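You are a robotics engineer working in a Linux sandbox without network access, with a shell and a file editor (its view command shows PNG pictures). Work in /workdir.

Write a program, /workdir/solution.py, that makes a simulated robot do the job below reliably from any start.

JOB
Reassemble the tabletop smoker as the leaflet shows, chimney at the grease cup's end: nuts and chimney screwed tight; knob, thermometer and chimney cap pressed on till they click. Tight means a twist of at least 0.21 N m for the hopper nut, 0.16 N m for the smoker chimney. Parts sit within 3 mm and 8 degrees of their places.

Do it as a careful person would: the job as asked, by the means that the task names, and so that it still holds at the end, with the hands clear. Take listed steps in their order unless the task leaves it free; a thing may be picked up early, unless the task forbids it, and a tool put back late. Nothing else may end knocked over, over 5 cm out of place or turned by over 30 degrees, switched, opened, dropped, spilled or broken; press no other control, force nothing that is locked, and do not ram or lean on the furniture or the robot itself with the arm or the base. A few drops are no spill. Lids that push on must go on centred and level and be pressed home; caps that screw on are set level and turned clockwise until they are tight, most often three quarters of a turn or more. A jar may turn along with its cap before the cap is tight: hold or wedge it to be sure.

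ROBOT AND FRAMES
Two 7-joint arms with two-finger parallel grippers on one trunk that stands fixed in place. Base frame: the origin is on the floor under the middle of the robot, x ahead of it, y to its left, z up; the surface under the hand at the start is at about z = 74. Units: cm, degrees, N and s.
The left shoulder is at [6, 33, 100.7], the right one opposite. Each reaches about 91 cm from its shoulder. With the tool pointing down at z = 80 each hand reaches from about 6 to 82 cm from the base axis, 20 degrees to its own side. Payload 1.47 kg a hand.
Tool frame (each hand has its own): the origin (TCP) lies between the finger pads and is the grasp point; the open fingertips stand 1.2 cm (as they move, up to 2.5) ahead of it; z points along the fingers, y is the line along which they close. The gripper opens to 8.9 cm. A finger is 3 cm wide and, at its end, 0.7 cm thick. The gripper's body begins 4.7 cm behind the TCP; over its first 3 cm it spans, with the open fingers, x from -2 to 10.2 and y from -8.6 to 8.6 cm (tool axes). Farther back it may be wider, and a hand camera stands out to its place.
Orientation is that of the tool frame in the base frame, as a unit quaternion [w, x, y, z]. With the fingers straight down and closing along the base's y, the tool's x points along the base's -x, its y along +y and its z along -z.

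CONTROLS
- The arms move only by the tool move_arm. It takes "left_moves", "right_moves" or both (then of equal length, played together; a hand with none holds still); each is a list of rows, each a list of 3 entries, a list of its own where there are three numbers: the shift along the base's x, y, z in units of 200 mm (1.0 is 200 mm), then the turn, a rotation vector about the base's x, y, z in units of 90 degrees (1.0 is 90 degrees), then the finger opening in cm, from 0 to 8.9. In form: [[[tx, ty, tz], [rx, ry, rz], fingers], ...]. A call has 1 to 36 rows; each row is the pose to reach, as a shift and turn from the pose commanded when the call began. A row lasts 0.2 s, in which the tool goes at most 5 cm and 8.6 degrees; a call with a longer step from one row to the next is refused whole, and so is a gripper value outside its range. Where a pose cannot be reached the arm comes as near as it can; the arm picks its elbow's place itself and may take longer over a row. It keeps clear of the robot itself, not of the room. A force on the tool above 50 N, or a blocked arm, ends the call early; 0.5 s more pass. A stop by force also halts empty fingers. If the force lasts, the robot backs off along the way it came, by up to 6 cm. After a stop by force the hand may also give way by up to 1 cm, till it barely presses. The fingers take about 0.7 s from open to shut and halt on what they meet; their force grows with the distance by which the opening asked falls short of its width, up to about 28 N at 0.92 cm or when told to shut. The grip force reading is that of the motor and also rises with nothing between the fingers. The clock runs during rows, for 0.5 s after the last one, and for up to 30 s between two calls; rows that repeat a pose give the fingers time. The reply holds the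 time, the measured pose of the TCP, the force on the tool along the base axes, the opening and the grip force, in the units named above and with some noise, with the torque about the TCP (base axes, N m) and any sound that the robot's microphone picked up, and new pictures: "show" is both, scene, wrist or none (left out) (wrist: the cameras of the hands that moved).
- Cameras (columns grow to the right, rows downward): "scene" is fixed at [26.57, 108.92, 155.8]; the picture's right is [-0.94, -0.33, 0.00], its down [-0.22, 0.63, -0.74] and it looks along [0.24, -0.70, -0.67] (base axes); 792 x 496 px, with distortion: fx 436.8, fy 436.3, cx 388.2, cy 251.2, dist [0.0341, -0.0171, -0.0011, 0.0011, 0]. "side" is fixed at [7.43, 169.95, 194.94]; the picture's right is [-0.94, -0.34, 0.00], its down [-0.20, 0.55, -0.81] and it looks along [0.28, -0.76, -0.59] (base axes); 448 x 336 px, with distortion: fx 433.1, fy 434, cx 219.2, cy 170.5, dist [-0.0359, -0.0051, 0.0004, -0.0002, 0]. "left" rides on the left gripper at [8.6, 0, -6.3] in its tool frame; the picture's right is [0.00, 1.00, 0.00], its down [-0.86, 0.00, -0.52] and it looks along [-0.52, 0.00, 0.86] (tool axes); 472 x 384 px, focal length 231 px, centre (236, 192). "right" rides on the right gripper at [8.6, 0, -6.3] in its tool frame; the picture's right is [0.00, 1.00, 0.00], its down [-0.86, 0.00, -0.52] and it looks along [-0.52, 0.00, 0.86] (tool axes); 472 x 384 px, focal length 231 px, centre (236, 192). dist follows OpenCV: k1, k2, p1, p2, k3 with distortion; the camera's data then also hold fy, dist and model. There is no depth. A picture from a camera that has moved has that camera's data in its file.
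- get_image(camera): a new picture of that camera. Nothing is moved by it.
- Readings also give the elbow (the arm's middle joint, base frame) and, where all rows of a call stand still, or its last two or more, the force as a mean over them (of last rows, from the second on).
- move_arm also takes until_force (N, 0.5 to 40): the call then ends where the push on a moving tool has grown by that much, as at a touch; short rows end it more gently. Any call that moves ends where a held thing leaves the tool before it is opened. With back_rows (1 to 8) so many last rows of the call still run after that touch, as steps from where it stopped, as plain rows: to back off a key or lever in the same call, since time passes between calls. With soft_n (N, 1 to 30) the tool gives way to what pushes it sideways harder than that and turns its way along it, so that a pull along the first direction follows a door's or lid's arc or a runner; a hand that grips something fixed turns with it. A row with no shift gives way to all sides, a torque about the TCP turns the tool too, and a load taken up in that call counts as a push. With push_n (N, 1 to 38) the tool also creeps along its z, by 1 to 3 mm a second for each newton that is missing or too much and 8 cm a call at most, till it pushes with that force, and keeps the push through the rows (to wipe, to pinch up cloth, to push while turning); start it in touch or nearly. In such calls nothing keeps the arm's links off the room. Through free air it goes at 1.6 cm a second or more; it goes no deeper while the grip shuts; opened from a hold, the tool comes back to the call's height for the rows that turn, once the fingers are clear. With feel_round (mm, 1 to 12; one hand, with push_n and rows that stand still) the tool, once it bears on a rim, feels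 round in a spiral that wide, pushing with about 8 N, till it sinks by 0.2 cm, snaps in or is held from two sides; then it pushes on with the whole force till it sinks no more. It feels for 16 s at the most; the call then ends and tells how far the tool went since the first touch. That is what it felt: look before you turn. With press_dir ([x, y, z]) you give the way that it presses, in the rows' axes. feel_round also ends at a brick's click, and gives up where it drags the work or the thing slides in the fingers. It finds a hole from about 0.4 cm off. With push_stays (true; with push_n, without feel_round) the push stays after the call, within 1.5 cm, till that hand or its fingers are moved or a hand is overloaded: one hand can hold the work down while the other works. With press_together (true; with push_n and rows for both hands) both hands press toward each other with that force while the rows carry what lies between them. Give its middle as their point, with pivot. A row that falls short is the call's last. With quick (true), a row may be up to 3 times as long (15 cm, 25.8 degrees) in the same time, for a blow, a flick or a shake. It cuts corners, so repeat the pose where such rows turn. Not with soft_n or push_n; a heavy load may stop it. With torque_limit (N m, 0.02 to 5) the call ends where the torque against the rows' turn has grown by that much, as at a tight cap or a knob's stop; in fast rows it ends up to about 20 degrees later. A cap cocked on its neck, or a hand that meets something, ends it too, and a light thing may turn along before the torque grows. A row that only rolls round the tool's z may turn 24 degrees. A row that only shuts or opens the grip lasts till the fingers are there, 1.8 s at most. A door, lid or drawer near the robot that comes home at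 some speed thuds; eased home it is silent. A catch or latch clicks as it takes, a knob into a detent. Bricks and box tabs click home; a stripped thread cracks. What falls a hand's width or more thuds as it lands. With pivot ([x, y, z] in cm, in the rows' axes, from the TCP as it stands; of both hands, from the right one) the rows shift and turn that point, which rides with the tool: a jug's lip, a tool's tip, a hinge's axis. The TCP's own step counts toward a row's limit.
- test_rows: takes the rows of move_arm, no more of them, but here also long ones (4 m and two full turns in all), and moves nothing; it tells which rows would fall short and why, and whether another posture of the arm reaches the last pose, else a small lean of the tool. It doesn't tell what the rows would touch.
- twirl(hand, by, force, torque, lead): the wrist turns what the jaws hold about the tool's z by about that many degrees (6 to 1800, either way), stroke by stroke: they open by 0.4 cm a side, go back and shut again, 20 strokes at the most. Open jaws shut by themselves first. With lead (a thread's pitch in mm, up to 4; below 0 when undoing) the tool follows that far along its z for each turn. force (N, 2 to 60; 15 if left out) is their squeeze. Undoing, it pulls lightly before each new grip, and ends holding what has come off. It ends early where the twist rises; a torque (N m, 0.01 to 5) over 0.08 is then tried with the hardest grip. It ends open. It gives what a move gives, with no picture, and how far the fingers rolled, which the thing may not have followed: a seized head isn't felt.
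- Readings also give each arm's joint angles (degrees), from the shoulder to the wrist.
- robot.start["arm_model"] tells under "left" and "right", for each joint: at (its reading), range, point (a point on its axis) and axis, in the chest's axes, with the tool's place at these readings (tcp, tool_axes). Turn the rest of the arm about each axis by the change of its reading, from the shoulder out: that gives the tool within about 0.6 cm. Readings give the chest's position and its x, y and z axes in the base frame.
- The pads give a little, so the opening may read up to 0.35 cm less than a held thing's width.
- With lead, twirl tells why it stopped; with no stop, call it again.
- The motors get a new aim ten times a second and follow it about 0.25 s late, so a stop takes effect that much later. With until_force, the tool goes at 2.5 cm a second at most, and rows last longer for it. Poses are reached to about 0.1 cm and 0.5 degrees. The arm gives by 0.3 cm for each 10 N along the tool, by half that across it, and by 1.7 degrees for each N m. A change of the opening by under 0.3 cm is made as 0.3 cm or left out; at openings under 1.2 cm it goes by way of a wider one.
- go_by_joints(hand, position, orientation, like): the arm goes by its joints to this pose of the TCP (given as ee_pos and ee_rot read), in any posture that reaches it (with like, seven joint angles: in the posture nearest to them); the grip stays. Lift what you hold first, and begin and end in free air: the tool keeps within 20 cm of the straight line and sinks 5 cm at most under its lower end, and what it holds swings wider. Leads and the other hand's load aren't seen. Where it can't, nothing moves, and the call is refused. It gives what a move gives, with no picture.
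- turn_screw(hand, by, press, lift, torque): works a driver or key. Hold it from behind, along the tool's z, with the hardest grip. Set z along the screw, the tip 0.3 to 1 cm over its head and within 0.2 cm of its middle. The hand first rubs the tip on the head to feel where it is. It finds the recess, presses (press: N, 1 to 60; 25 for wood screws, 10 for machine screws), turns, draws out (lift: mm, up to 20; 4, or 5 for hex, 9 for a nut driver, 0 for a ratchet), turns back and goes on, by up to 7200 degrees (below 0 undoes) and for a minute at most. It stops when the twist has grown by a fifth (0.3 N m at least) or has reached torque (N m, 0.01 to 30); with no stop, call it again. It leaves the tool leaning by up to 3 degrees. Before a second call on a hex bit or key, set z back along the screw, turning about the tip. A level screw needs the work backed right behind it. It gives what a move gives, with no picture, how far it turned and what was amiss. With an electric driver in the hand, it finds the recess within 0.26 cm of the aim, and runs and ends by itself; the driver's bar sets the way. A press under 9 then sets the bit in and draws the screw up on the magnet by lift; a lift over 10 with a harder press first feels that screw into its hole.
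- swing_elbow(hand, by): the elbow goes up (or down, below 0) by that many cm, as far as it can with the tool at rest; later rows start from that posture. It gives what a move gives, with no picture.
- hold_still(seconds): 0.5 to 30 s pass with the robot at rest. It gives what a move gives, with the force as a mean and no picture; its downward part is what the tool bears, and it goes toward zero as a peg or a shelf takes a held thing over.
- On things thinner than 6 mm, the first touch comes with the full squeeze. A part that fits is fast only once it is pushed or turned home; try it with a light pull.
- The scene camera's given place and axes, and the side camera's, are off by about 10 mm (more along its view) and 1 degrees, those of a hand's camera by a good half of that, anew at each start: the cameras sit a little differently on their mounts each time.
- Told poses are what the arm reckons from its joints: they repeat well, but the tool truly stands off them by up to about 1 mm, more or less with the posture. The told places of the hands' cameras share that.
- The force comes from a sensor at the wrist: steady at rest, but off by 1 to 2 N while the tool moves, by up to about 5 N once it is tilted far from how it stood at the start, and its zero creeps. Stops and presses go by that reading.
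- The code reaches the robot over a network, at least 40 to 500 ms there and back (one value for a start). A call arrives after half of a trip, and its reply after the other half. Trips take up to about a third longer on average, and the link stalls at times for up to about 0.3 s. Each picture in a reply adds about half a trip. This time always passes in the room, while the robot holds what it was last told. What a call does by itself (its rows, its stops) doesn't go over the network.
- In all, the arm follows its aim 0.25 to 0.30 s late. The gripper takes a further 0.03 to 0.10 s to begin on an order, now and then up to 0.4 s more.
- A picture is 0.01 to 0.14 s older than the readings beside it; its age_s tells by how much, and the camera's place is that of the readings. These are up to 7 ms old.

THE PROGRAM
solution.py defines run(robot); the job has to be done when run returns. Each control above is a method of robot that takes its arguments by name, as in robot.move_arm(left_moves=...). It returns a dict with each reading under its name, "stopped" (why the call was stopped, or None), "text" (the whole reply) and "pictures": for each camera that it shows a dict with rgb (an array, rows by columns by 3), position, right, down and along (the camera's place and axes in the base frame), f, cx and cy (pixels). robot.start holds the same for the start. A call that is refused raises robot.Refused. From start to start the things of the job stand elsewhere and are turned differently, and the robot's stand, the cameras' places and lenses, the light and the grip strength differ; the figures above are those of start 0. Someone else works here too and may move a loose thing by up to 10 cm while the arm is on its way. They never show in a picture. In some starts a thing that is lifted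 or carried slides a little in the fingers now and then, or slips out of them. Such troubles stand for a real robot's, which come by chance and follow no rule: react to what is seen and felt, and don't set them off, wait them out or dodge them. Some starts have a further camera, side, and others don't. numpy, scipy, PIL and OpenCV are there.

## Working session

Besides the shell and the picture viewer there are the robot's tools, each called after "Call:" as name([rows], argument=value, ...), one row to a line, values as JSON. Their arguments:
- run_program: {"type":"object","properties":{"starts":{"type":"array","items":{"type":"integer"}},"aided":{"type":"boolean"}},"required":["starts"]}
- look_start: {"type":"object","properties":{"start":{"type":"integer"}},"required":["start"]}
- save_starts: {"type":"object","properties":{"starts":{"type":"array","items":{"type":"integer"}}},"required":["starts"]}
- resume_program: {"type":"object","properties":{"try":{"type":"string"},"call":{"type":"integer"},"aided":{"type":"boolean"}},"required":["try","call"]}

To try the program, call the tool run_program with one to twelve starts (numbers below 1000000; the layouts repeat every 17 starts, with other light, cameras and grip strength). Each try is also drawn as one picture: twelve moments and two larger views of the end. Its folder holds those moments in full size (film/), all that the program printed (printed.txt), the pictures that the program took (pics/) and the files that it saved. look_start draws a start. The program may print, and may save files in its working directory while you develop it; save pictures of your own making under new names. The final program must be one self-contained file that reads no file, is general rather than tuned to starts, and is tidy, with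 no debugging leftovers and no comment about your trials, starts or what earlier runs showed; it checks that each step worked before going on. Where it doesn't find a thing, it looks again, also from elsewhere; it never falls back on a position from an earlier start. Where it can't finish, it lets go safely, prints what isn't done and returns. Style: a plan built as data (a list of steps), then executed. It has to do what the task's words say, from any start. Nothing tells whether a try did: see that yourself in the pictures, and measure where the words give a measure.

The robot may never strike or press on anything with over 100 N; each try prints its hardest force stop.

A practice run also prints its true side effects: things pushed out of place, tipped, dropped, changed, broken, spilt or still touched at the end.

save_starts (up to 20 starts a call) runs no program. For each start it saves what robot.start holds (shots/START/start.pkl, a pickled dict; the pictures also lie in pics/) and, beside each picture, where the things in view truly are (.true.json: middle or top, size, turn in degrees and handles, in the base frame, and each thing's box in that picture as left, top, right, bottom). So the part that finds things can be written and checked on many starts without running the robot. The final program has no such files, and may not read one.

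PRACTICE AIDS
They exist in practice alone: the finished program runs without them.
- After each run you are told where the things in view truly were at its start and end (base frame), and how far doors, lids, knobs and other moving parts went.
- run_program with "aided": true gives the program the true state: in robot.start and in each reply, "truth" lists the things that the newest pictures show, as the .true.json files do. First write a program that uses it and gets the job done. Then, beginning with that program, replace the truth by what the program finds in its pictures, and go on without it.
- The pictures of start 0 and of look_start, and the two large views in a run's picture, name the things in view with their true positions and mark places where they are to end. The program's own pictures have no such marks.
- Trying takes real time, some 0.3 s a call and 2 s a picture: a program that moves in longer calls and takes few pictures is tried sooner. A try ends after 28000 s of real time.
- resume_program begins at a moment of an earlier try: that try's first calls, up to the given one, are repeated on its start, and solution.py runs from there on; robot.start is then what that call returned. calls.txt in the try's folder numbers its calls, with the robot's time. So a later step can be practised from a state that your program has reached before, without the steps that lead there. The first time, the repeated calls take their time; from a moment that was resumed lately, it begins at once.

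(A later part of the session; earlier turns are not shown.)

```bash
cd /workdir && cat src/70_job.py | tail -n +291
```

```text
    def assign(self):
        """The smoker, and a part for each step of the plan; a part that was not seen starts out as lost."""
        spare, parts = list(self.scene.things), []
        for kind in ["smoker"] + [step.kind for step in PLAN]:
            found = [thing for thing in spare if thing.kind == kind]
            if found:
                spare.remove(found[0])
            elif kind == "smoker":
                raise Trouble("the smoker is not to be found")
            else:
                found = [Thing(kind, at(*self.scene.table.mean(0), TABLE))]
                found[0].lost = True
                self.scene.things += found
            parts.append(found[0])
        return parts[1:]

    def persist(self, action):
        """Try an action until it works."""
        for attempts_left in range(ATTEMPTS)[::-1]:
            try:
                return action()
            except Trouble as trouble:
                LOG.note("TROUBLE", trouble)
                if not attempts_left:
                    raise
                print(f"Trying again: {trouble}.")
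                self.free_hands()

    def deliver(self, thing, choose):
        """Move a part as `choose` picks it from a router, until it is in the hand with a move that can be made."""
        for _ in range(5):
            if thing.lost:
                self.relocate(thing)
            if thing.seated:
                return None
            move = choose(Router(self.scene, self.arms, thing))
            if np.isinf(move.cost):
                self.make_room(thing)
            elif thing.holder:
                return move
            else:
                self.take(thing, move)
        raise Trouble(f"no arm gets a hold of the {thing.kind}")

    def make_room(self, thing):
        """Move a loose part that keeps the fingers from this one, or else push this one out; then look at it again."""
        if thing.holder:
            raise Trouble(f"the {thing.kind} cannot be taken on with this grip")
        loose = [other for other in self.scene.standing(thing) if other.kind in GRIPS and not other.seated]
        for other in sorted(loose, key=lambda other: length(other.middle - thing.middle) - other.solid.radius)[:3]:
            without = Scene()
            without.things = self.scene.standing(other)
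            if np.isfinite(Router(without, self.arms, thing).taking.min()) and np.isfinite(Router(self.scene, self.arms, other).aside().cost):
                if np.isinf(Router(self.scene, self.arms, thing).taking.min()):
                    return self.bring_forward(other)
        cost, *push = Router(self.scene, self.arms, thing).sweep()
        if thing.fallen and np.isfinite(cost):
            self.push_out(thing, *push)
        thing.lost = True

    def clear_way(self, parts):
        """Bring forward the parts that the growing smoker would put out of reach."""
        future, poses = Scene(), {"smoker": self.scene.all("smoker")[0].pose}
        future.things, hemmed_in = list(self.scene.things), []
        for step, thing in zip(PLAN, parts):
            later = 0 if thing.lost else Router(future, self.arms, thing).taking.min()
            if later > 7 and Router(self.scene, self.arms, thing).taking.min() + 2 < later:
                hemmed_in.append(thing)
            poses[step.kind] = poses[step.host] @ step.seat
            future.things[future.things.index(thing)] = Thing(step.kind, poses[step.kind])
        LOG.note("HEMMED", [t.kind for t in hemmed_in])
        return hemmed_in

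    def bring_forward(self, thing):
        self.set_down(thing, self.deliver(thing, Router.aside).goal)

    def install(self, step, thing):
        host = self.scene.all(step.host)[0]
        period = 20 if step.kind in ROUND else RESTS[step.kind][0][1]
        for _ in range(6):
            goals = [host.pose @ step.seat @ at(yaw=angle) for angle in range(0, 360, period)]
            move = self.deliver(thing, lambda router: router.route(goals, step.rise))
            if move is None:
                break
            if any(move.goal is goal for goal in goals):
                self.seat(thing, step, host, inverse(host.pose) @ move.goal)
            else:
                self.set_down(thing, move.goal)
        else:
            raise Trouble(f"the {step.kind} does not get to its place")
        seat = host.pose @ step.seat
        if step.click:
            self.press(thing, seat)
        if step.thread:
            self.screw(thing, seat, step.thread)
        thing.pose[2, 3] = seat[2, 3]

    def seat(self, thing, step, host, place):
        """Put the held part in its place on the host, and see that it lies there."""
        arm, fastened = thing.holder, step.click or step.thread
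        thing.bound_for = None if fastened else host.pose @ place @ thing.spin
        for other in self.arms:
            other.clicked = False
        for _ in range(2):
            view = self.bring(arm, shifted(host.pose @ place @ thing.grip, step.rise * UP))
            LOG.keep("seat", self, thing, [view], host)
            self.scene.refit_host(host, [view], self.scene.blockers(host) + [(thing.solid, view.tool @ thing.hold)])
            self.come_down(arm, shifted(host.pose @ place @ thing.grip, step.rise * UP))
            if self.settle(thing, host.pose @ place, step.slack):
                break
            arm.rise(step.rise, step=0.6)
        else:
            thing.shunned.append(thing.grip)
            raise Trouble(f"the {thing.kind} does not go into its place")
        self.let_go(arm)
        thing.seated, thing.seatings = True, thing.seatings + 1
        if not fastened:
            self.inspect(thing, arm, host, place @ thing.spin)

    def settle(self, thing, seat, slack):
        """Lower the load to its seat and feel for the way in where it bears on a rim; tells whether it went in."""
        arm = thing.holder

        def short():
            return (arm.pose @ inverse(thing.grip))[2, 3] - seat[2, 3]

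        def is_in():
            return short() < slack + 0.25 * thing.slid

        def touch(offset):
            tool = shifted(seat @ thing.grip, offset)
            arm.move([shifted(arm.aim, 0.3 * UP), shifted(tool, (short() + 0.3) * UP)], rest=1)
            self.lower(arm, tool)
            LOG.note("TOUCH", offset[:2].round(2), "%.2f" % short())
            return is_in()

        def look_again():
            LOG.keep("touch", self, thing, [self.follow_slide(arm)])

        def touch_about():
            any(map(touch, TOUCHES))

        def feel_round():
            if not touch(0 * UP):
                arm.stay(2, push_n=8, feel_round=3.5, press_dir=[0, 0, -1])
                self.check_load(arm)

        self.lower(arm, seat @ thing.grip)
        LOG.note("SEAT", thing.kind, "short %.2f" % short(), arm.force)
        for search in (look_again, *((feel_round, touch_about) if thing.kind in ROUND else (touch_about, feel_round))):
            if not is_in():
                search()
                LOG.note("SEARCH", thing.kind, search.__name__, "short %.2f" % short(), ((arm.pose @ inverse(thing.grip))[:2, 3] - seat[:2, 3]).round(2))
        return is_in()

    def inspect(self, thing, arm, host, place):
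        """Look whether a part that has been let go lies true in its seat; if it is not seen there, it counts as lost."""
        thing.views = views = self.approach(arm, shifted(arm.pose, (HOVER - 2.5) * UP))
        for in_doubt in (False, True):
            if in_doubt:
                self.look_at(thing.middle, views)
            self.scene.refit_host(host, views, self.scene.blockers(host))
            thing.pose = thing.bound_for = host.pose @ place
            LOG.keep("check", self, thing, views, host)
            guess = self.scene.in_seat(thing, views)
            thing.pose = guess.pose
            thing.seated = guess.score > 0.38 and thing.centred
            if thing.seated:
                return
        thing.lost = guess.score <= 0.38

    def press(self, thing, seat):
        """Press a part home with the shut fingertips until it clicks."""
        arm, tool = Router(self.scene, self.arms, thing).poke()
        for force in (30, 36, 40):
            if any(other.clicked for other in self.arms):
                return
            self.fly(arm, shifted(tool, 2 * UP), 0)
            self.come_down(arm, shifted(tool, 0.6 * UP))
            arm.move([shifted(tool, (seat[2, 3] - thing.pose[2, 3] - 1.7) * UP)], step=0.12, until_force=force)
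            LOG.note("PRESS", thing.kind, force, arm.clicked, "%.2f" % (arm.pose[2, 3] - tool[2, 3] + thing.pose[2, 3] - seat[2, 3]))
            arm.move([shifted(tool, 2 * UP)], step=1.0)
        if not arm.clicked:
            thing.seated, thing.askew = False, True
            raise Trouble(f"the {thing.kind} does not click")

    def screw(self, thing, seat, thread):
        """Turn a part clockwise, stroke by stroke, until it is tight."""
        arm, start, span = Router(self.scene, self.arms, thing).stroke()
        width, axis, margins = GRIPS[thing.kind][0].width, thing.pose[:3, 3].copy(), [0.02, 0.04, 0.06]
        LOG.note("SCREW", thing.kind, arm.side, "span", span, "tilt %.0f" % length(lean_of(start)), "high %.2f" % (axis[2] - seat[2, 3]))

        def grip(angle, sink=0.0):
            return shifted(turned_about(start, axis, -angle), thing.pose[:3, 3] - axis - sink * UP)

        self.fly(arm, shifted(start, 3 * UP), width + OPEN_BY)
        if not self.come_down(arm, start, opening=width + LET_GO_BY):
            raise Trouble(f"the fingers met something on their way down to the {thing.kind}")
        arm.stay(3)
        idle_force, idle_torque, angle = arm.force, arm.torque, 0.0
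        for count in range(int(600 * thread.turns / span) + 4):
            back = [grip(a) for a in np.linspace(angle, 0, 2 + int(angle / 22))]
            arm.move(back, width + LET_GO_BY, width - SQUEEZE, angle=24, rest=2, quick=True)
            if abs(arm.gap - width) > 0.3:
                arm.stay(2, width + LET_GO_BY)
                thing.seated, thing.lost = False, True
                raise Trouble(f"the fingers did not close on the {thing.kind}")
            first_roll, angles = arm.roll, np.linspace(0, span, 1 + int(np.ceil(span / 12)))[1:]
            free = arm.move([grip(a, 0.03 + thread.pitch * a / 360) for a in angles], angle=24, quick=True, torque_limit=0.14)
            LOG.note("STROKE", count, free, "%.0f" % (first_roll - arm.roll), (arm.force - idle_force).round(1), "%.2f" % (arm.torque - idle_torque)[2], "z %.2f" % (thing.pose[2, 3] - seat[2, 3]), (thing.pose[:2, 3] - axis[:2]).round(2))
            thing.pose[:2, 3] += np.clip(0.007 * (arm.force - idle_force)[:2], -0.04, 0.04)
            for _ in range(0 if free else 5):
                arm.move([turned_about(arm.aim, thing.pose[:3, 3], -2.5)], rest=2)
                lever = (arm.pose[:3, 3] - thing.pose[:3, 3]) / 100
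                twist = (arm.torque - idle_torque + np.cross(lever, arm.force - idle_force))[2]
                LOG.note("CREEP", "%.2f" % twist)
                if twist > thread.torque + margins[-1]:
                    arm.stay(2, width + LET_GO_BY)
                    arm.rise(2.5, step=0.8)
                    return
            if not free and twist > thread.torque / 2 and len(margins) > 1:
                margins.pop()
            angle = first_roll - arm.roll
            thing.pose[2, 3] = max(thing.pose[2, 3] - thread.pitch * angle / 360, seat[2, 3])
        arm.stay(2, width + LET_GO_BY)
        raise Trouble(f"the {thing.kind} does not get tight")


def run(robot):
    job, done = Job(robot), 0
    try:
        job.survey()
        parts = job.assign()
        for thing in job.clear_way(parts):
            job.persist(lambda: job.bring_forward(thing))
        for step, thing in zip(PLAN, parts):
            job.persist(lambda: job.install(step, thing))
            done += 1
        print("The smoker is assembled.")
    except (Trouble, robot.Refused) as trouble:
        print(f"Stopped: {trouble}. Not fitted: {', '.join(step.kind for step in PLAN[done:])}.")
    for action in (job.free_hands, *[lambda arm=arm: job.park(arm) for arm in job.arms]):
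        with contextlib.suppress(Trouble, robot.Refused):
            action()
```

```bash
cd /workdir && cat src/60_plan.py
```

```text
# ---------------------------------------------------------------- room to move

def box_points(low, high, spacing):
    """A grid of points on the faces of a box."""
    lines = [np.linspace(a, b, 1 + int(np.ceil((b - a) / spacing))) for a, b in zip(low, high)]
    points = np.stack(np.meshgrid(*lines), -1).reshape(-1, 3)
    return points[((points == low) | (points == high)).any(1)]


def sleeve_points(first, second, spacing):
    """Points on the skin between two rings."""
    steps = np.r_[0, np.cumsum(np.linalg.norm(np.roll(first, -1, 0) - first, axis=1))]
    marks = np.arange(0, steps[-1], spacing)
    ends = [np.stack([np.interp(marks, steps[:-1], values, period=steps[-1]) for values in ring.T], 1) for ring in (first, second)]
    return np.linspace(*ends, 1 + int(np.ceil(length(first[0] - second[0]) / spacing))).reshape(-1, 3)


def finger_points(gap):
    """Points on the outside of the fingers and their links, in the tool's frame."""
    tip, side = fingertip(gap), gap / 2
    knuckle = [0, 3.5, -9.1] + 5.6 * turn([-28 - np.degrees(np.arcsin((side - 0.894) / 5.5)), 0, 0]) @ UP
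    half = np.concatenate([
        box_points((-1.5, side + 0.4, tip - 2), (1.5, side + 0.7, tip), 0.75),
        box_points((-1.6, side + 0.4, tip - 3.9), (1.6, side + 1.1, tip - 2), 1.1),
        np.linspace(*[box_points((-1.6, y, z), (1.6, y, z), 1.6) for y, z in ((side + 1.6, tip - 4), knuckle[1:])], 10).reshape(-1, 3)])
    return np.r_[half, half * [1, -1, 1]].astype(np.float32)


# Points on the gripper's body, the plug at its back, the camera and the wrist.
BODY = np.concatenate([
    box_points((-1.6, -4.5, -4.7), (2.4, 4.5, -4.7), 1.4),
    sleeve_points(outline(-4.7, 5.2, 10.8, 1.5) + [0.45, 0, 0], outline(-10, 6.7, 10.7, 2.2) + [0.2, 0, 0], 1.2),
    sleeve_points(outline(-11, 6.9, 10.5, 2.5) + [0.15, 0, 0], outline(-15, 7.6, 9.4, 3.7), 1.4),
    sleeve_points(outline(-16.5, 7.8, 10.6, 3.8), outline(-23, 8.4, 10.6, 4.1), 2.2),
    box_points((-5.6, -1.8, -11.8), (-3.3, 1.8, -9.2), 1.3),
    box_points((-5.6, -1.8, -8.1), (-3.3, 1.8, -8.1), 0.4),
    np.linspace([3.9, 0, -11.4], [8, 0, -8.9], 12),
    carry(CAMERA, box_points((-1.4, -1.5, -3.2), (1.4, 1.5, -0.5), 1.0))]).astype(np.float32)
JITTER = [frame(radius * heading(137.5 * k)) for k, radius in enumerate(np.linspace(0.05, 0.4, 16))]


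def hand_points(gap):
    return np.r_[finger_points(gap), BODY]


def withdrawn(tools):
    """The poses moved up, square to the line along which the fingers close, till the pads are off the part."""
    result, closing = tools.copy(), tools[..., :3, 1]
    result[..., :3, 3] += 2.5 * unit(UP - closing * closing[..., 2:])
    return result


def effort(arm, tools, width, slack, rise, relief, own=None):
    """How hard it is to come down from `rise` to each pose, with the fingers wider by `slack`, and to close them to
    `width`; `own` is the relief of the part to be gripped."""
    tilts = np.degrees(np.arccos(np.clip(-tools[..., 2, 2], -1, 1)))
    cost = np.maximum(arm.strain(tools), arm.strain(tools + frame(rise * UP) - np.eye(4)))
    cost += tilts / 20 + 0.25 * (tilts > 6) + 0.3 * arm.parked
    within, tip = np.isfinite(cost), fingertip(width)
    tools = tools[within]
    pad, points = box_points((-1.5, width / 2 + 0.1, tip), (1.5, width / 2 + 0.6, tip), 0.5), hand_points(width + slack)
    rear = points[:, 2] < tip - 4
    fingers = relief.depths(tools, np.r_[points[~rear], pad, pad * [1, -1, 1]].astype(np.float32))
    body = relief.depths(tools, points[rear])
    free = (np.maximum(fingers, body)[Relief.EXACT] < -0.1) & (relief.forearm_depth(arm, tools) < 0)
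    if own:
        entries = np.where(np.abs(tools[:, 2:3, 1:2]) > 0.33, withdrawn(tools), tools)
        free[free] = np.maximum(own.depths(entries[free], points), own.depths(tools[free], points[rear]))[Relief.EXACT] < 0
    risk, tight = np.zeros(len(tools)), free & (body[Relief.CLOSE] > -0.1)
    for shift in JITTER:
        risk[tight] += (relief.depths(shift @ tools[tight], points[rear])[Relief.EXACT] > 0) / len(JITTER)
        tight &= risk < 0.5
    cost[within] += np.where(free & (risk < 0.5), 3 * ramp(fingers[Relief.CLOSE], -0.2, 0.3) + ramp(fingers[Relief.NEAR], -0.2, 0.5)
                             + 3 * ramp(body[Relief.NEAR], -1.5, 0.5) + 2 * (body[Relief.CLOSE] > -0.1) + 30 * risk, np.inf)
    return cost


def flight(arm, goal, opening, relief, step, angle):
    """Poses that lead the hand and its load over everything on the table, as near above the goal as there is room."""
    body = np.r_[hand_points(arm.gap), hand_points(opening)]
    if arm.load:
        body = np.r_[body, carry(arm.load.hold, arm.load.solid.surface_points(400)[0]).astype(np.float32)]
    path = np.array([arm.pose] + [pose for pose, _ in arm.between([goal], step, angle)])
    apart = np.abs(np.subtract.outer(*[np.arange(len(path))] * 2))
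    from_ends = np.linalg.norm(path[:, None, :2, 3] - path[[0, -1], :2, 3], axis=2).min(1)
    floor = TABLE + np.minimum(from_ends, 2.5 if arm.load else 11) - (path[:, 2, :3] @ body.T).min(1)
    for _ in range(3):
        depths = np.maximum(relief.depths(path, body)[Relief.FAR] + 1.5, relief.forearm_depth(arm, path) + 1)
        needs = (path[:, 2, 3] + depths - 2.5 * np.maximum(apart - 1, 0)).max(1)
        path[:, 2, 3] = np.max([path[:, 2, 3], needs, floor], 0)
        path = np.array([arm.within_reach(pose) for pose in path])
    return [path[0]] * 2 * int(path[0][2, 3] > arm.pose[2, 3] + 1) + list(path[1:])


def camera_at(x, y, z, roll, pitch):
    """The tool pose that puts the camera there; with a pitch it looks toward the bearing `roll`."""
    return frame([x, y, z], tool_axes(roll, pitch - CAMERA_PITCH) @ CAMERA[:3, :3]) @ inverse(CAMERA)


def viewpoint(arms, relief, point, views):
    """An arm and a pose from which its camera looks down at a point, from another side than in these views."""
    aims = np.array(list(itertools.product(range(0, 360, 20), (0, 12, 24, 36, 48), (26, 32, 40))))
    eyes = np.array([point + distance * turn([0, 0, roll]) @ turn([0, -pitch, 0]) @ UP for roll, pitch, distance in aims])
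    tools = np.array([camera_at(*eye, roll, pitch) for eye, (roll, pitch, _) in zip(eyes, aims)])
    costs = np.array([effort(arm, tools, WIDE, 0, 0, relief) + 2 * arm.parked for arm in arms]) + (aims[:, 1] + aims[:, 2]) / 8
    costs += sum(6 * ramp(np.linalg.norm(eyes - view.eye, axis=1), 12, 0) for view in views)
    k, n = np.unravel_index(costs.argmin(), costs.shape)
    return arms[k], tools[n] if np.isfinite(costs[k, n]) else None


# ---------------------------------------------------------------- grips

Pinch = namedtuple("Pinch", "width centre tools costs")
Move = namedtuple("Move", "cost arm pinch grip opening goal")
PITCHES = [0] + [k * angle for angle in (8, 14, 20, 25, 30, 35, 40, 46, 52, 58) for k in SIGNS]
ALL_ROUND, ALONG_X, ALONG_Y = tuple(range(0, 360, 20)), (90, 270), (0, 180)
HOVER, OPEN_BY, LET_GO_BY, SQUEEZE = 6.0, 1.6, 0.7, 1.3


def pinch(width, low, high, yaws=ALL_ROUND, x=0.0, leans=(0,), rest=UPRIGHT, cost=0.0, tilt_cost=0.0):
    """Tool poses in a part's frame whose pads hold the stretch from low to high; at yaw 0 they close along y."""
    pad = box_points((-1.5, 0, fingertip(width) - 3.5), (1.5, 0, fingertip(width)), 0.1)
    tools, costs = [], []
    for pitch in PITCHES:
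        points = pad @ tool_axes(0, pitch).T
        height = low - points[:, 2].min()
        tool = frame([-points[points[:, 2] + height < high, 0].mean(), 0, height], tool_axes(0, pitch))
        for yaw, lean in itertools.product(yaws, leans):
            leaning = frame((high - width / 2) * UP, turn([lean, 0, 0])) @ at(z=width / 2 - high)
            tools.append(inverse(rest) @ at(x, yaw=yaw) @ leaning @ tool)
            costs.append(cost + tilt_cost * np.hypot(pitch, lean))
    return Pinch(width, carry(inverse(rest), [x, 0, (low + high) / 2]), np.array(tools), np.array(costs))


GRIPS = {
    "knob": [pinch(2.95, 0.35, 1.8)],
    "fan": [pinch(2.0, 3.2, 5.6, ALONG_Y), pinch(5.55, 3.2, 5.6, ALONG_X, cost=1.5)],
    "motor": [pinch(4.0, 2.15, 4.3, ALONG_X), pinch(3.8, 2.3, 4.5, ALONG_Y, cost=0.5)],
    "auger": [pinch(2.48, low, 1.25, ALONG_Y, x, cost=abs(x) / 3 + low + 0.7) for x in (0, -1.1, 1.1, -2.2, 2.2) for low in (-0.7, -0.3)],
    "hopper": [pinch(0.28, 6.7, 9.1, ALONG_X, x) for x in (5.35, -5.35)],
    "nut": [pinch(2.9, 0.3, 1.45)],
    "guard": [pinch(0.39, 0.65, 2.4, ALONG_X), pinch(3.2, 0.65, 2.4, ALONG_Y, cost=2)],
    "cover": [pinch(2.33, 1.15, 2.9)],
    "cup": [pinch(4.35, 3.0, 4.8)],
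    "pot": [pinch(5.58, 1.6, 3.6)],
    "plate": [pinch(1.0, 2.3, 3.9)],
    "baffle": [pinch(0.39, 5.1, 6.25, ALONG_Y), pinch(4.0, 5.1, 6.25, ALONG_X, cost=2)],
    "pan": [pinch(0.39, 0.55, 1.8, ALONG_Y), pinch(6.0, 0.55, 1.8, ALONG_X, cost=2)],
    "grate": [pinch(0.39, 0.7, 2.4, ALONG_X), pinch(3.4, 0.7, 2.4, ALONG_Y, cost=2)],
    "hood": [pinch(1.36, 8.4, 10.66, ALONG_Y, leans=PITCHES, tilt_cost=0.18)],
    "thermometer": [pinch(4.2, 2.7, 3.7)],
    "chimney": [pinch(3.6, 4.0, 6.5)],
    "cap": [pinch(1.97, 1.3, 2.36)],
}
# The flanks by which a fallen part can be held at any angle: their distance, the stretch of height that they span,
# the ways of closing on them, half their breadth, and how far they lie off the part's middle.
Flanks = namedtuple("Flanks", "width low high yaws breadth aside", defaults=(ALL_ROUND, 0.0, 0.0))
FLANKS = {
    "knob": [Flanks(2.95, 0.1, 1.5)],
    "fan": [Flanks(5.55, 0.6, 5.0, ALONG_X, 0.8)],
    "motor": [Flanks(4.62, 0.1, 1.7, ALONG_X, 2.0), Flanks(5.02, 0.1, 1.7, ALONG_Y, 1.8)],
    "nut": [Flanks(2.9, 0.4, 1.4)],
    "guard": [Flanks(7.45, 0.0, 0.3, ALONG_Y, 1.2)],
    "cup": [Flanks(4.35, 0.5, 4.5)],
    "pot": [Flanks(5.58, 0.3, 3.4)],
    "plate": [Flanks(4.86, 0.0, 0.32)],
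    "baffle": [Flanks(4.0, 5.1, 6.2, ALONG_X, 0.1)] + [Flanks(0.2, 0.4, 4.0, ALONG_Y, 5.5, k * 4.86) for k in SIGNS],
    "thermometer": [Flanks(4.2, 2.8, 3.6), Flanks(0.5, 0.1, 2.3)],
    "chimney": [Flanks(3.6, 1.0, 6.3)],
    "cap": [Flanks(5.22, 0.0, 0.12), Flanks(1.97, 1.4, 2.3)],
}


def swivel(flanks, pose, step):
    """Tool poses, every `step` degrees about the closing axis, that come from above to the flanks of a part."""
    width, low, high, yaws, breadth, aside = flanks
    centre = np.array([0, aside, (low + high) / 2])
    turns = np.array([at(*centre, yaw) for yaw in (range(0, 360, 2 * step) if yaws is ALL_ROUND else yaws)])
    marks = np.mgrid[-breadth:breadth + 0.01:0.2, 0:1, low:high + 0.01:0.1].reshape(3, -1).T - centre * UP
    tips = np.array([[x, 0, z] for x in np.arange(-2.3, 2.4, 0.575) for z in np.r_[-4:-1.5, -1.2:1.3:0.4, 0.2]])
    shifts = np.array([frame(tip - fingertip(width) * UP) for tip in tips])
    tools, costs = [], []
    for pitch in range(-180, 180, step):
        spots = marks @ tool_axes(0, pitch) - tips[:, None]
        held = ((np.abs(spots[..., 0]) < 1.35) & (spots[..., 2] < -0.2) & (spots[..., 2] > -3.4)).sum(1)
        share = np.minimum(held / min(len(marks), 20 + 50 * breadth), 1)
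        firsts, firm = turns @ frame([0, 0, 0], tool_axes(0, pitch)), share > 0.4
        firsts = firsts[((pose @ firsts)[:, 2, 2] < -0.4) & (np.abs((pose @ firsts)[:, 2, 1]) < 0.33)]
        tools.append((firsts[:, None] @ shifts[firm]).reshape(-1, 4, 4))
        costs.append(np.tile(4 * (1 - share[firm]) + np.linalg.norm(tips[firm], axis=1) / 4, len(firsts)))
    return Pinch(width, centre, np.concatenate(tools), np.concatenate(costs))


class Router:
    """Chooses the arm and the grip for a part, and a place on the table to change them."""

    def __init__(self, scene, arms, thing):
        self.scene, self.arms, self.thing = scene, arms, thing
        self.relief, self.lying = Relief(scene.blockers(thing)), tilt_of(thing.plain_pose) > 70
        self.hands, self.slacks, self.taking = [], [], []
        if thing.holder:
            self.add(thing.holder, thing.pinch._replace(tools=thing.grip[None], costs=np.zeros(1)), [0.0], [OPEN_BY])
        else:
            self.own = Relief([(thing.solid, thing.pose)])
        for arm, grips in itertools.product(arms, GRIPS[thing.kind]):
            self.add(arm, grips, *self.reaching(arm, grips))
        for step, count, needed in ((10, np.inf, self.lying), (2, 60, True)):
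            if needed and not thing.holder and (min(self.taking) > 8 or step == 10):
                for arm, flanks in itertools.product(arms, FLANKS.get(thing.kind, [])):
                    grips = swivel(flanks, thing.plain_pose, step)
                    costs, slacks = self.reaching(arm, grips)
                    best = np.argsort(costs + grips.costs)[:min(count, np.isfinite(costs).sum())]
                    self.add(arm, grips._replace(tools=grips.tools[best], costs=grips.costs[best]), costs[best], slacks[best])
        self.taking = np.array(self.taking)
        self.columns = [(arm, grips, tool) for arm, grips in self.hands for tool in grips.tools]
        self.costs = np.concatenate([grips.costs for _, grips in self.hands])

    def add(self, arm, grips, costs, slacks):
        """Each arm and grip is a column, with the cost of getting the part into the hand that way."""
        self.hands.append((arm, grips))
        self.taking += list(costs)
        self.slacks += list(slacks)

    def reaching(self, arm, grips):
        """What it costs to take the part with each of these grips, and how much wider the fingers open for it."""
        if self.thing.holder:
            return np.full(len(grips.tools), np.inf), np.full(len(grips.tools), OPEN_BY)
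        tools = self.thing.plain_pose @ grips.tools
        wide, narrow = (effort(arm, tools, grips.width, slack, 1, self.relief, self.own) for slack in (OPEN_BY, LET_GO_BY))
        costs = np.minimum(wide, narrow + 2)
        for failed in self.thing.shunned:
            costs += 4 * ramp(np.linalg.norm((grips.tools - failed)[:, :3] * [3, 3, 3, 1], axis=(1, 2)), 3, 0)
        return costs, np.where(wide < narrow + 2, OPEN_BY, LET_GO_BY)

    def efforts(self, poses, slack, rise):
        """One row for each pose of the part, one column for each arm and grip."""
        return np.concatenate([effort(arm, np.array(poses)[:, None] @ grips.tools, grips.width, slack, rise, self.relief)
                               for arm, grips in self.hands], 1)

    def cheapest(self, costs, goals):
        row, column = np.unravel_index(costs.argmin(), costs.shape)
        return self.move(costs[row, column], column, goals[row])

    def move(self, cost, column, goal):
        arm, grips, tool = self.columns[column]
        return Move(cost, arm, grips, tool, grips.width + self.slacks[column], goal)

    def room(self, level):
        """For each cell the distance to the table's edge, or to anything that stands above this level."""
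        free = (self.relief.maps[Relief.EXACT] <= level).reshape(self.relief.size).astype(np.uint8)
        corners = (self.scene.table - WORKSPACE[0]) / Relief.CELL
        free &= cv2.fillPoly(np.zeros_like(free), [corners[:, ::-1].astype(np.int32)], 1)
        return cv2.distanceTransform(free, cv2.DIST_L2, 5) * Relief.CELL

    def spots(self, rest):
        """Free places on the table for the part, in this way of resting."""
        room = self.room(TABLE)[::8, ::8] - np.linalg.norm(carry(rest, self.thing.solid.vertices)[:, :2], axis=1).max()
        cells = np.argwhere(room > min(1.5, room.max() - 0.1))
        places = WORKSPACE[0] + 8 * Relief.CELL * cells
        reach = np.array([np.linalg.norm(places - arm.shoulder[:2], axis=1) for arm in self.arms])
        order = np.argsort(np.abs(reach - 48).min(0) / 4 + reach.max(0) / 6 - np.minimum(room[tuple(cells.T)], 7))
        chosen = []
        for place in places[order]:
            if len(chosen) < 14 and all(length(place - other) > 7 for other in chosen):
                chosen.append(place)
        return np.array([at(*place, self.scene.level, yaw) @ rest for place in chosen
                         for yaw in range(0, 360, 20 if self.thing.kind != "hood" else 30)])

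    def distances(self, spots):
        return np.linalg.norm(spots[:, :2, 3] - self.thing.pose[:2, 3], axis=1) / 40

    def righting(self):
        """The move that puts a fallen part on a free spot: upright, or else on its side, or else as it is."""
        solid, taking, options = self.thing.solid, self.taking + self.costs, []
        pitches = np.arange(-60, 61, 10)
        puts = np.array([frame([0, 0, 0], tool_axes(0, pitch)) for pitch in pitches])
        columns = np.flatnonzero(np.isfinite(taking))
        if not len(columns):
            return Move(np.inf, *[None] * 5)
        poses = puts[:, None] @ np.linalg.inv([self.columns[k][2] for k in columns])
        lowest = np.array([(some[:, 2, :3] @ solid.vertices.T).min(1) + some[:, 2, 3] for some in poses])
        room = np.array([(puts[:, 2, :3] @ hand_points(grips.width).T).min(1) for _, grips in self.hands])
        room = np.repeat(room, [len(grips.tools) for _, grips in self.hands], 0)[columns].T - lowest
        tilts = np.degrees(np.arccos(np.clip(poses[..., 2, 2], -1, 1)))
        steady = tilts < 0.75 * tipping_angle(solid)
        side = min([89] + [tilt_of(rest) + 8 for rest, _ in FALLEN.get(self.thing.kind, [])])
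        halfway = np.minimum(12 + np.abs(tilts - side) / 2 + 99 * (tilts > side + 16), 30 + np.abs(tilts - tilt_of(self.thing.pose)))
        costs = taking[columns] + np.where(steady, 2 * (tilts > 3) + tilts / 10, halfway)
        costs += np.where(room > -0.6, 2 * ramp(room, 0.6, 0.2) + 8 * ramp(room, 0.2, -0.6) + np.abs(pitches[:, None]) / 20, np.inf)
        for k, n in zip(*np.unravel_index(np.argsort(costs, None)[:12], costs.shape)):
            arm, grips, tool = self.columns[columns[n]]
            rest = resting(solid, at(yaw=180 - bearing(poses[k, n, :3, 2])) @ poses[k, n])
            spots = self.spots(shifted(rest, max(0.25 - room[k, n], 0) * UP))
            total = costs[k, n] + self.distances(spots) + effort(arm, spots @ tool, grips.width, OPEN_BY, HOVER, self.relief)
            if not steady[k, n]:
                again = np.array([frame(spot[:3, 3] * [1, 1, 0] + (TABLE + 4) * UP, tool_axes(bearing(spot[:3, 2]), -50)) for spot in spots])
                total += np.min([effort(other, again, grips.width, OPEN_BY, HOVER, self.relief) for other in self.arms], 0)
            options.append(self.move(total.min(), columns[n], spots[total.argmin()]))
        return min(options, key=score_of)

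    def aside(self):
        """The move that puts the part on a free spot within easy reach."""
        if self.lying:
            return self.righting()
        spots = self.spots(RESTS[self.thing.kind][0][0])
        return self.cheapest(self.taking + self.efforts(spots, OPEN_BY, HOVER), spots)

    def route(self, goals, rise):
        """The move to one of the goals, or else to a spot on the table from which they are reached."""
        if self.lying:
            return self.righting()
        taking, putting = self.taking, self.efforts(goals, LET_GO_BY, rise) + self.costs
        move = self.cheapest(taking + putting, goals)
        if move.cost > 6:
            spots = self.spots(RESTS[self.thing.kind][0][0])
            there = self.efforts(spots, OPEN_BY, HOVER)
            onward = (there + putting.min(0)).min(1)
            move = min(move, self.cheapest(taking + there + (onward + self.distances(spots) + 4)[:, None], spots), key=score_of)
        return move

    def sweep(self):
        """The cost, the arm, the first pose and the shift of shut fingertips that push the part out of a tight place."""
        thing, options = self.thing, [(np.inf, None, None, None)]
        blades = pinch(0, 0.4, 1.2, ALONG_X + ALONG_Y, leans=(0, 18, -18)).tools
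        points, floor = carry(thing.pose, thing.solid.dust[::7]), carry(thing.pose, thing.solid.vertices)[:, 2].min()
        room = self.room(floor + 0.8).ravel()
        for arm, yaw, far, behind in itertools.product(self.arms, range(0, 360, 15), (5, 10), (2.1, 3.5)):
            way = heading(yaw)
            rooms = room[self.relief.cells(points + np.linspace(0, far, 11)[:, None, None] * way)]
            if (rooms == 0).mean(1).max() <= (rooms[0] == 0).mean() + 0.01 and rooms[-1].min() > rooms[0].min() + 1:
                tools = at(*(thing.middle + way * (((points - thing.middle) @ way).min() - behind))[:2], floor, yaw) @ blades
                shifts = [share * (far + behind - 1) * way for share in (0.33, 0.67, 1)]
                costs = np.max([effort(arm, tools, 0, 0, HOVER, self.relief, self.own)]
                               + [effort(arm, frame(shift) @ tools, 0, 0, HOVER, self.relief) for shift in shifts], 0)
                options.append((costs.min() + far / 5 - 1.5 * min(rooms[-1].min(), 6), arm, tools[costs.argmin()], shifts[-1]))
        return min(options, key=score_of)

    def poke(self):
        """The arm and the pose in which shut fingertips touch the middle of the part's top."""
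        top = self.thing.solid.vertices[:, 2].max()
        tools = self.thing.plain_pose @ pinch(0, top, top + 0.15).tools
        costs = np.array([effort(arm, tools, 0, 0, HOVER, self.relief) for arm in self.arms])
        if np.isinf(costs.min()):
            raise Trouble(f"no arm can press on the {self.thing.kind}")
        k, n = np.unravel_index(costs.argmin(), costs.shape)
        return self.arms[k], tools[n]

    def stroke(self):
        """The arm, the pose from which it turns the part clockwise, and the angle for which it has room."""
        grips, options = GRIPS[self.thing.kind][0], []
        turns = np.array([at(*self.thing.pose[:3, 3], yaw=-angle) for angle in range(0, 360, 10)])
        tools = turns[:, None] @ grips.tools[::len(ALL_ROUND)]
        for arm in self.arms:
            worst = costs = effort(arm, tools, grips.width, LET_GO_BY, 3, self.relief)
            for count in range(1, 19):
                worst = np.maximum(worst, np.roll(costs, -count, 0))
                if count > 3:
                    best = np.unravel_index(worst.argmin(), worst.shape)
                    options.append((worst[best] + 40 / (count - 1), arm, tools[best], 10 * (count - 1)))
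        cost, *choice = min(options, key=score_of)
        if np.isinf(cost):
            raise Trouble(f"no arm can turn the {self.thing.kind}")
        return choice
```

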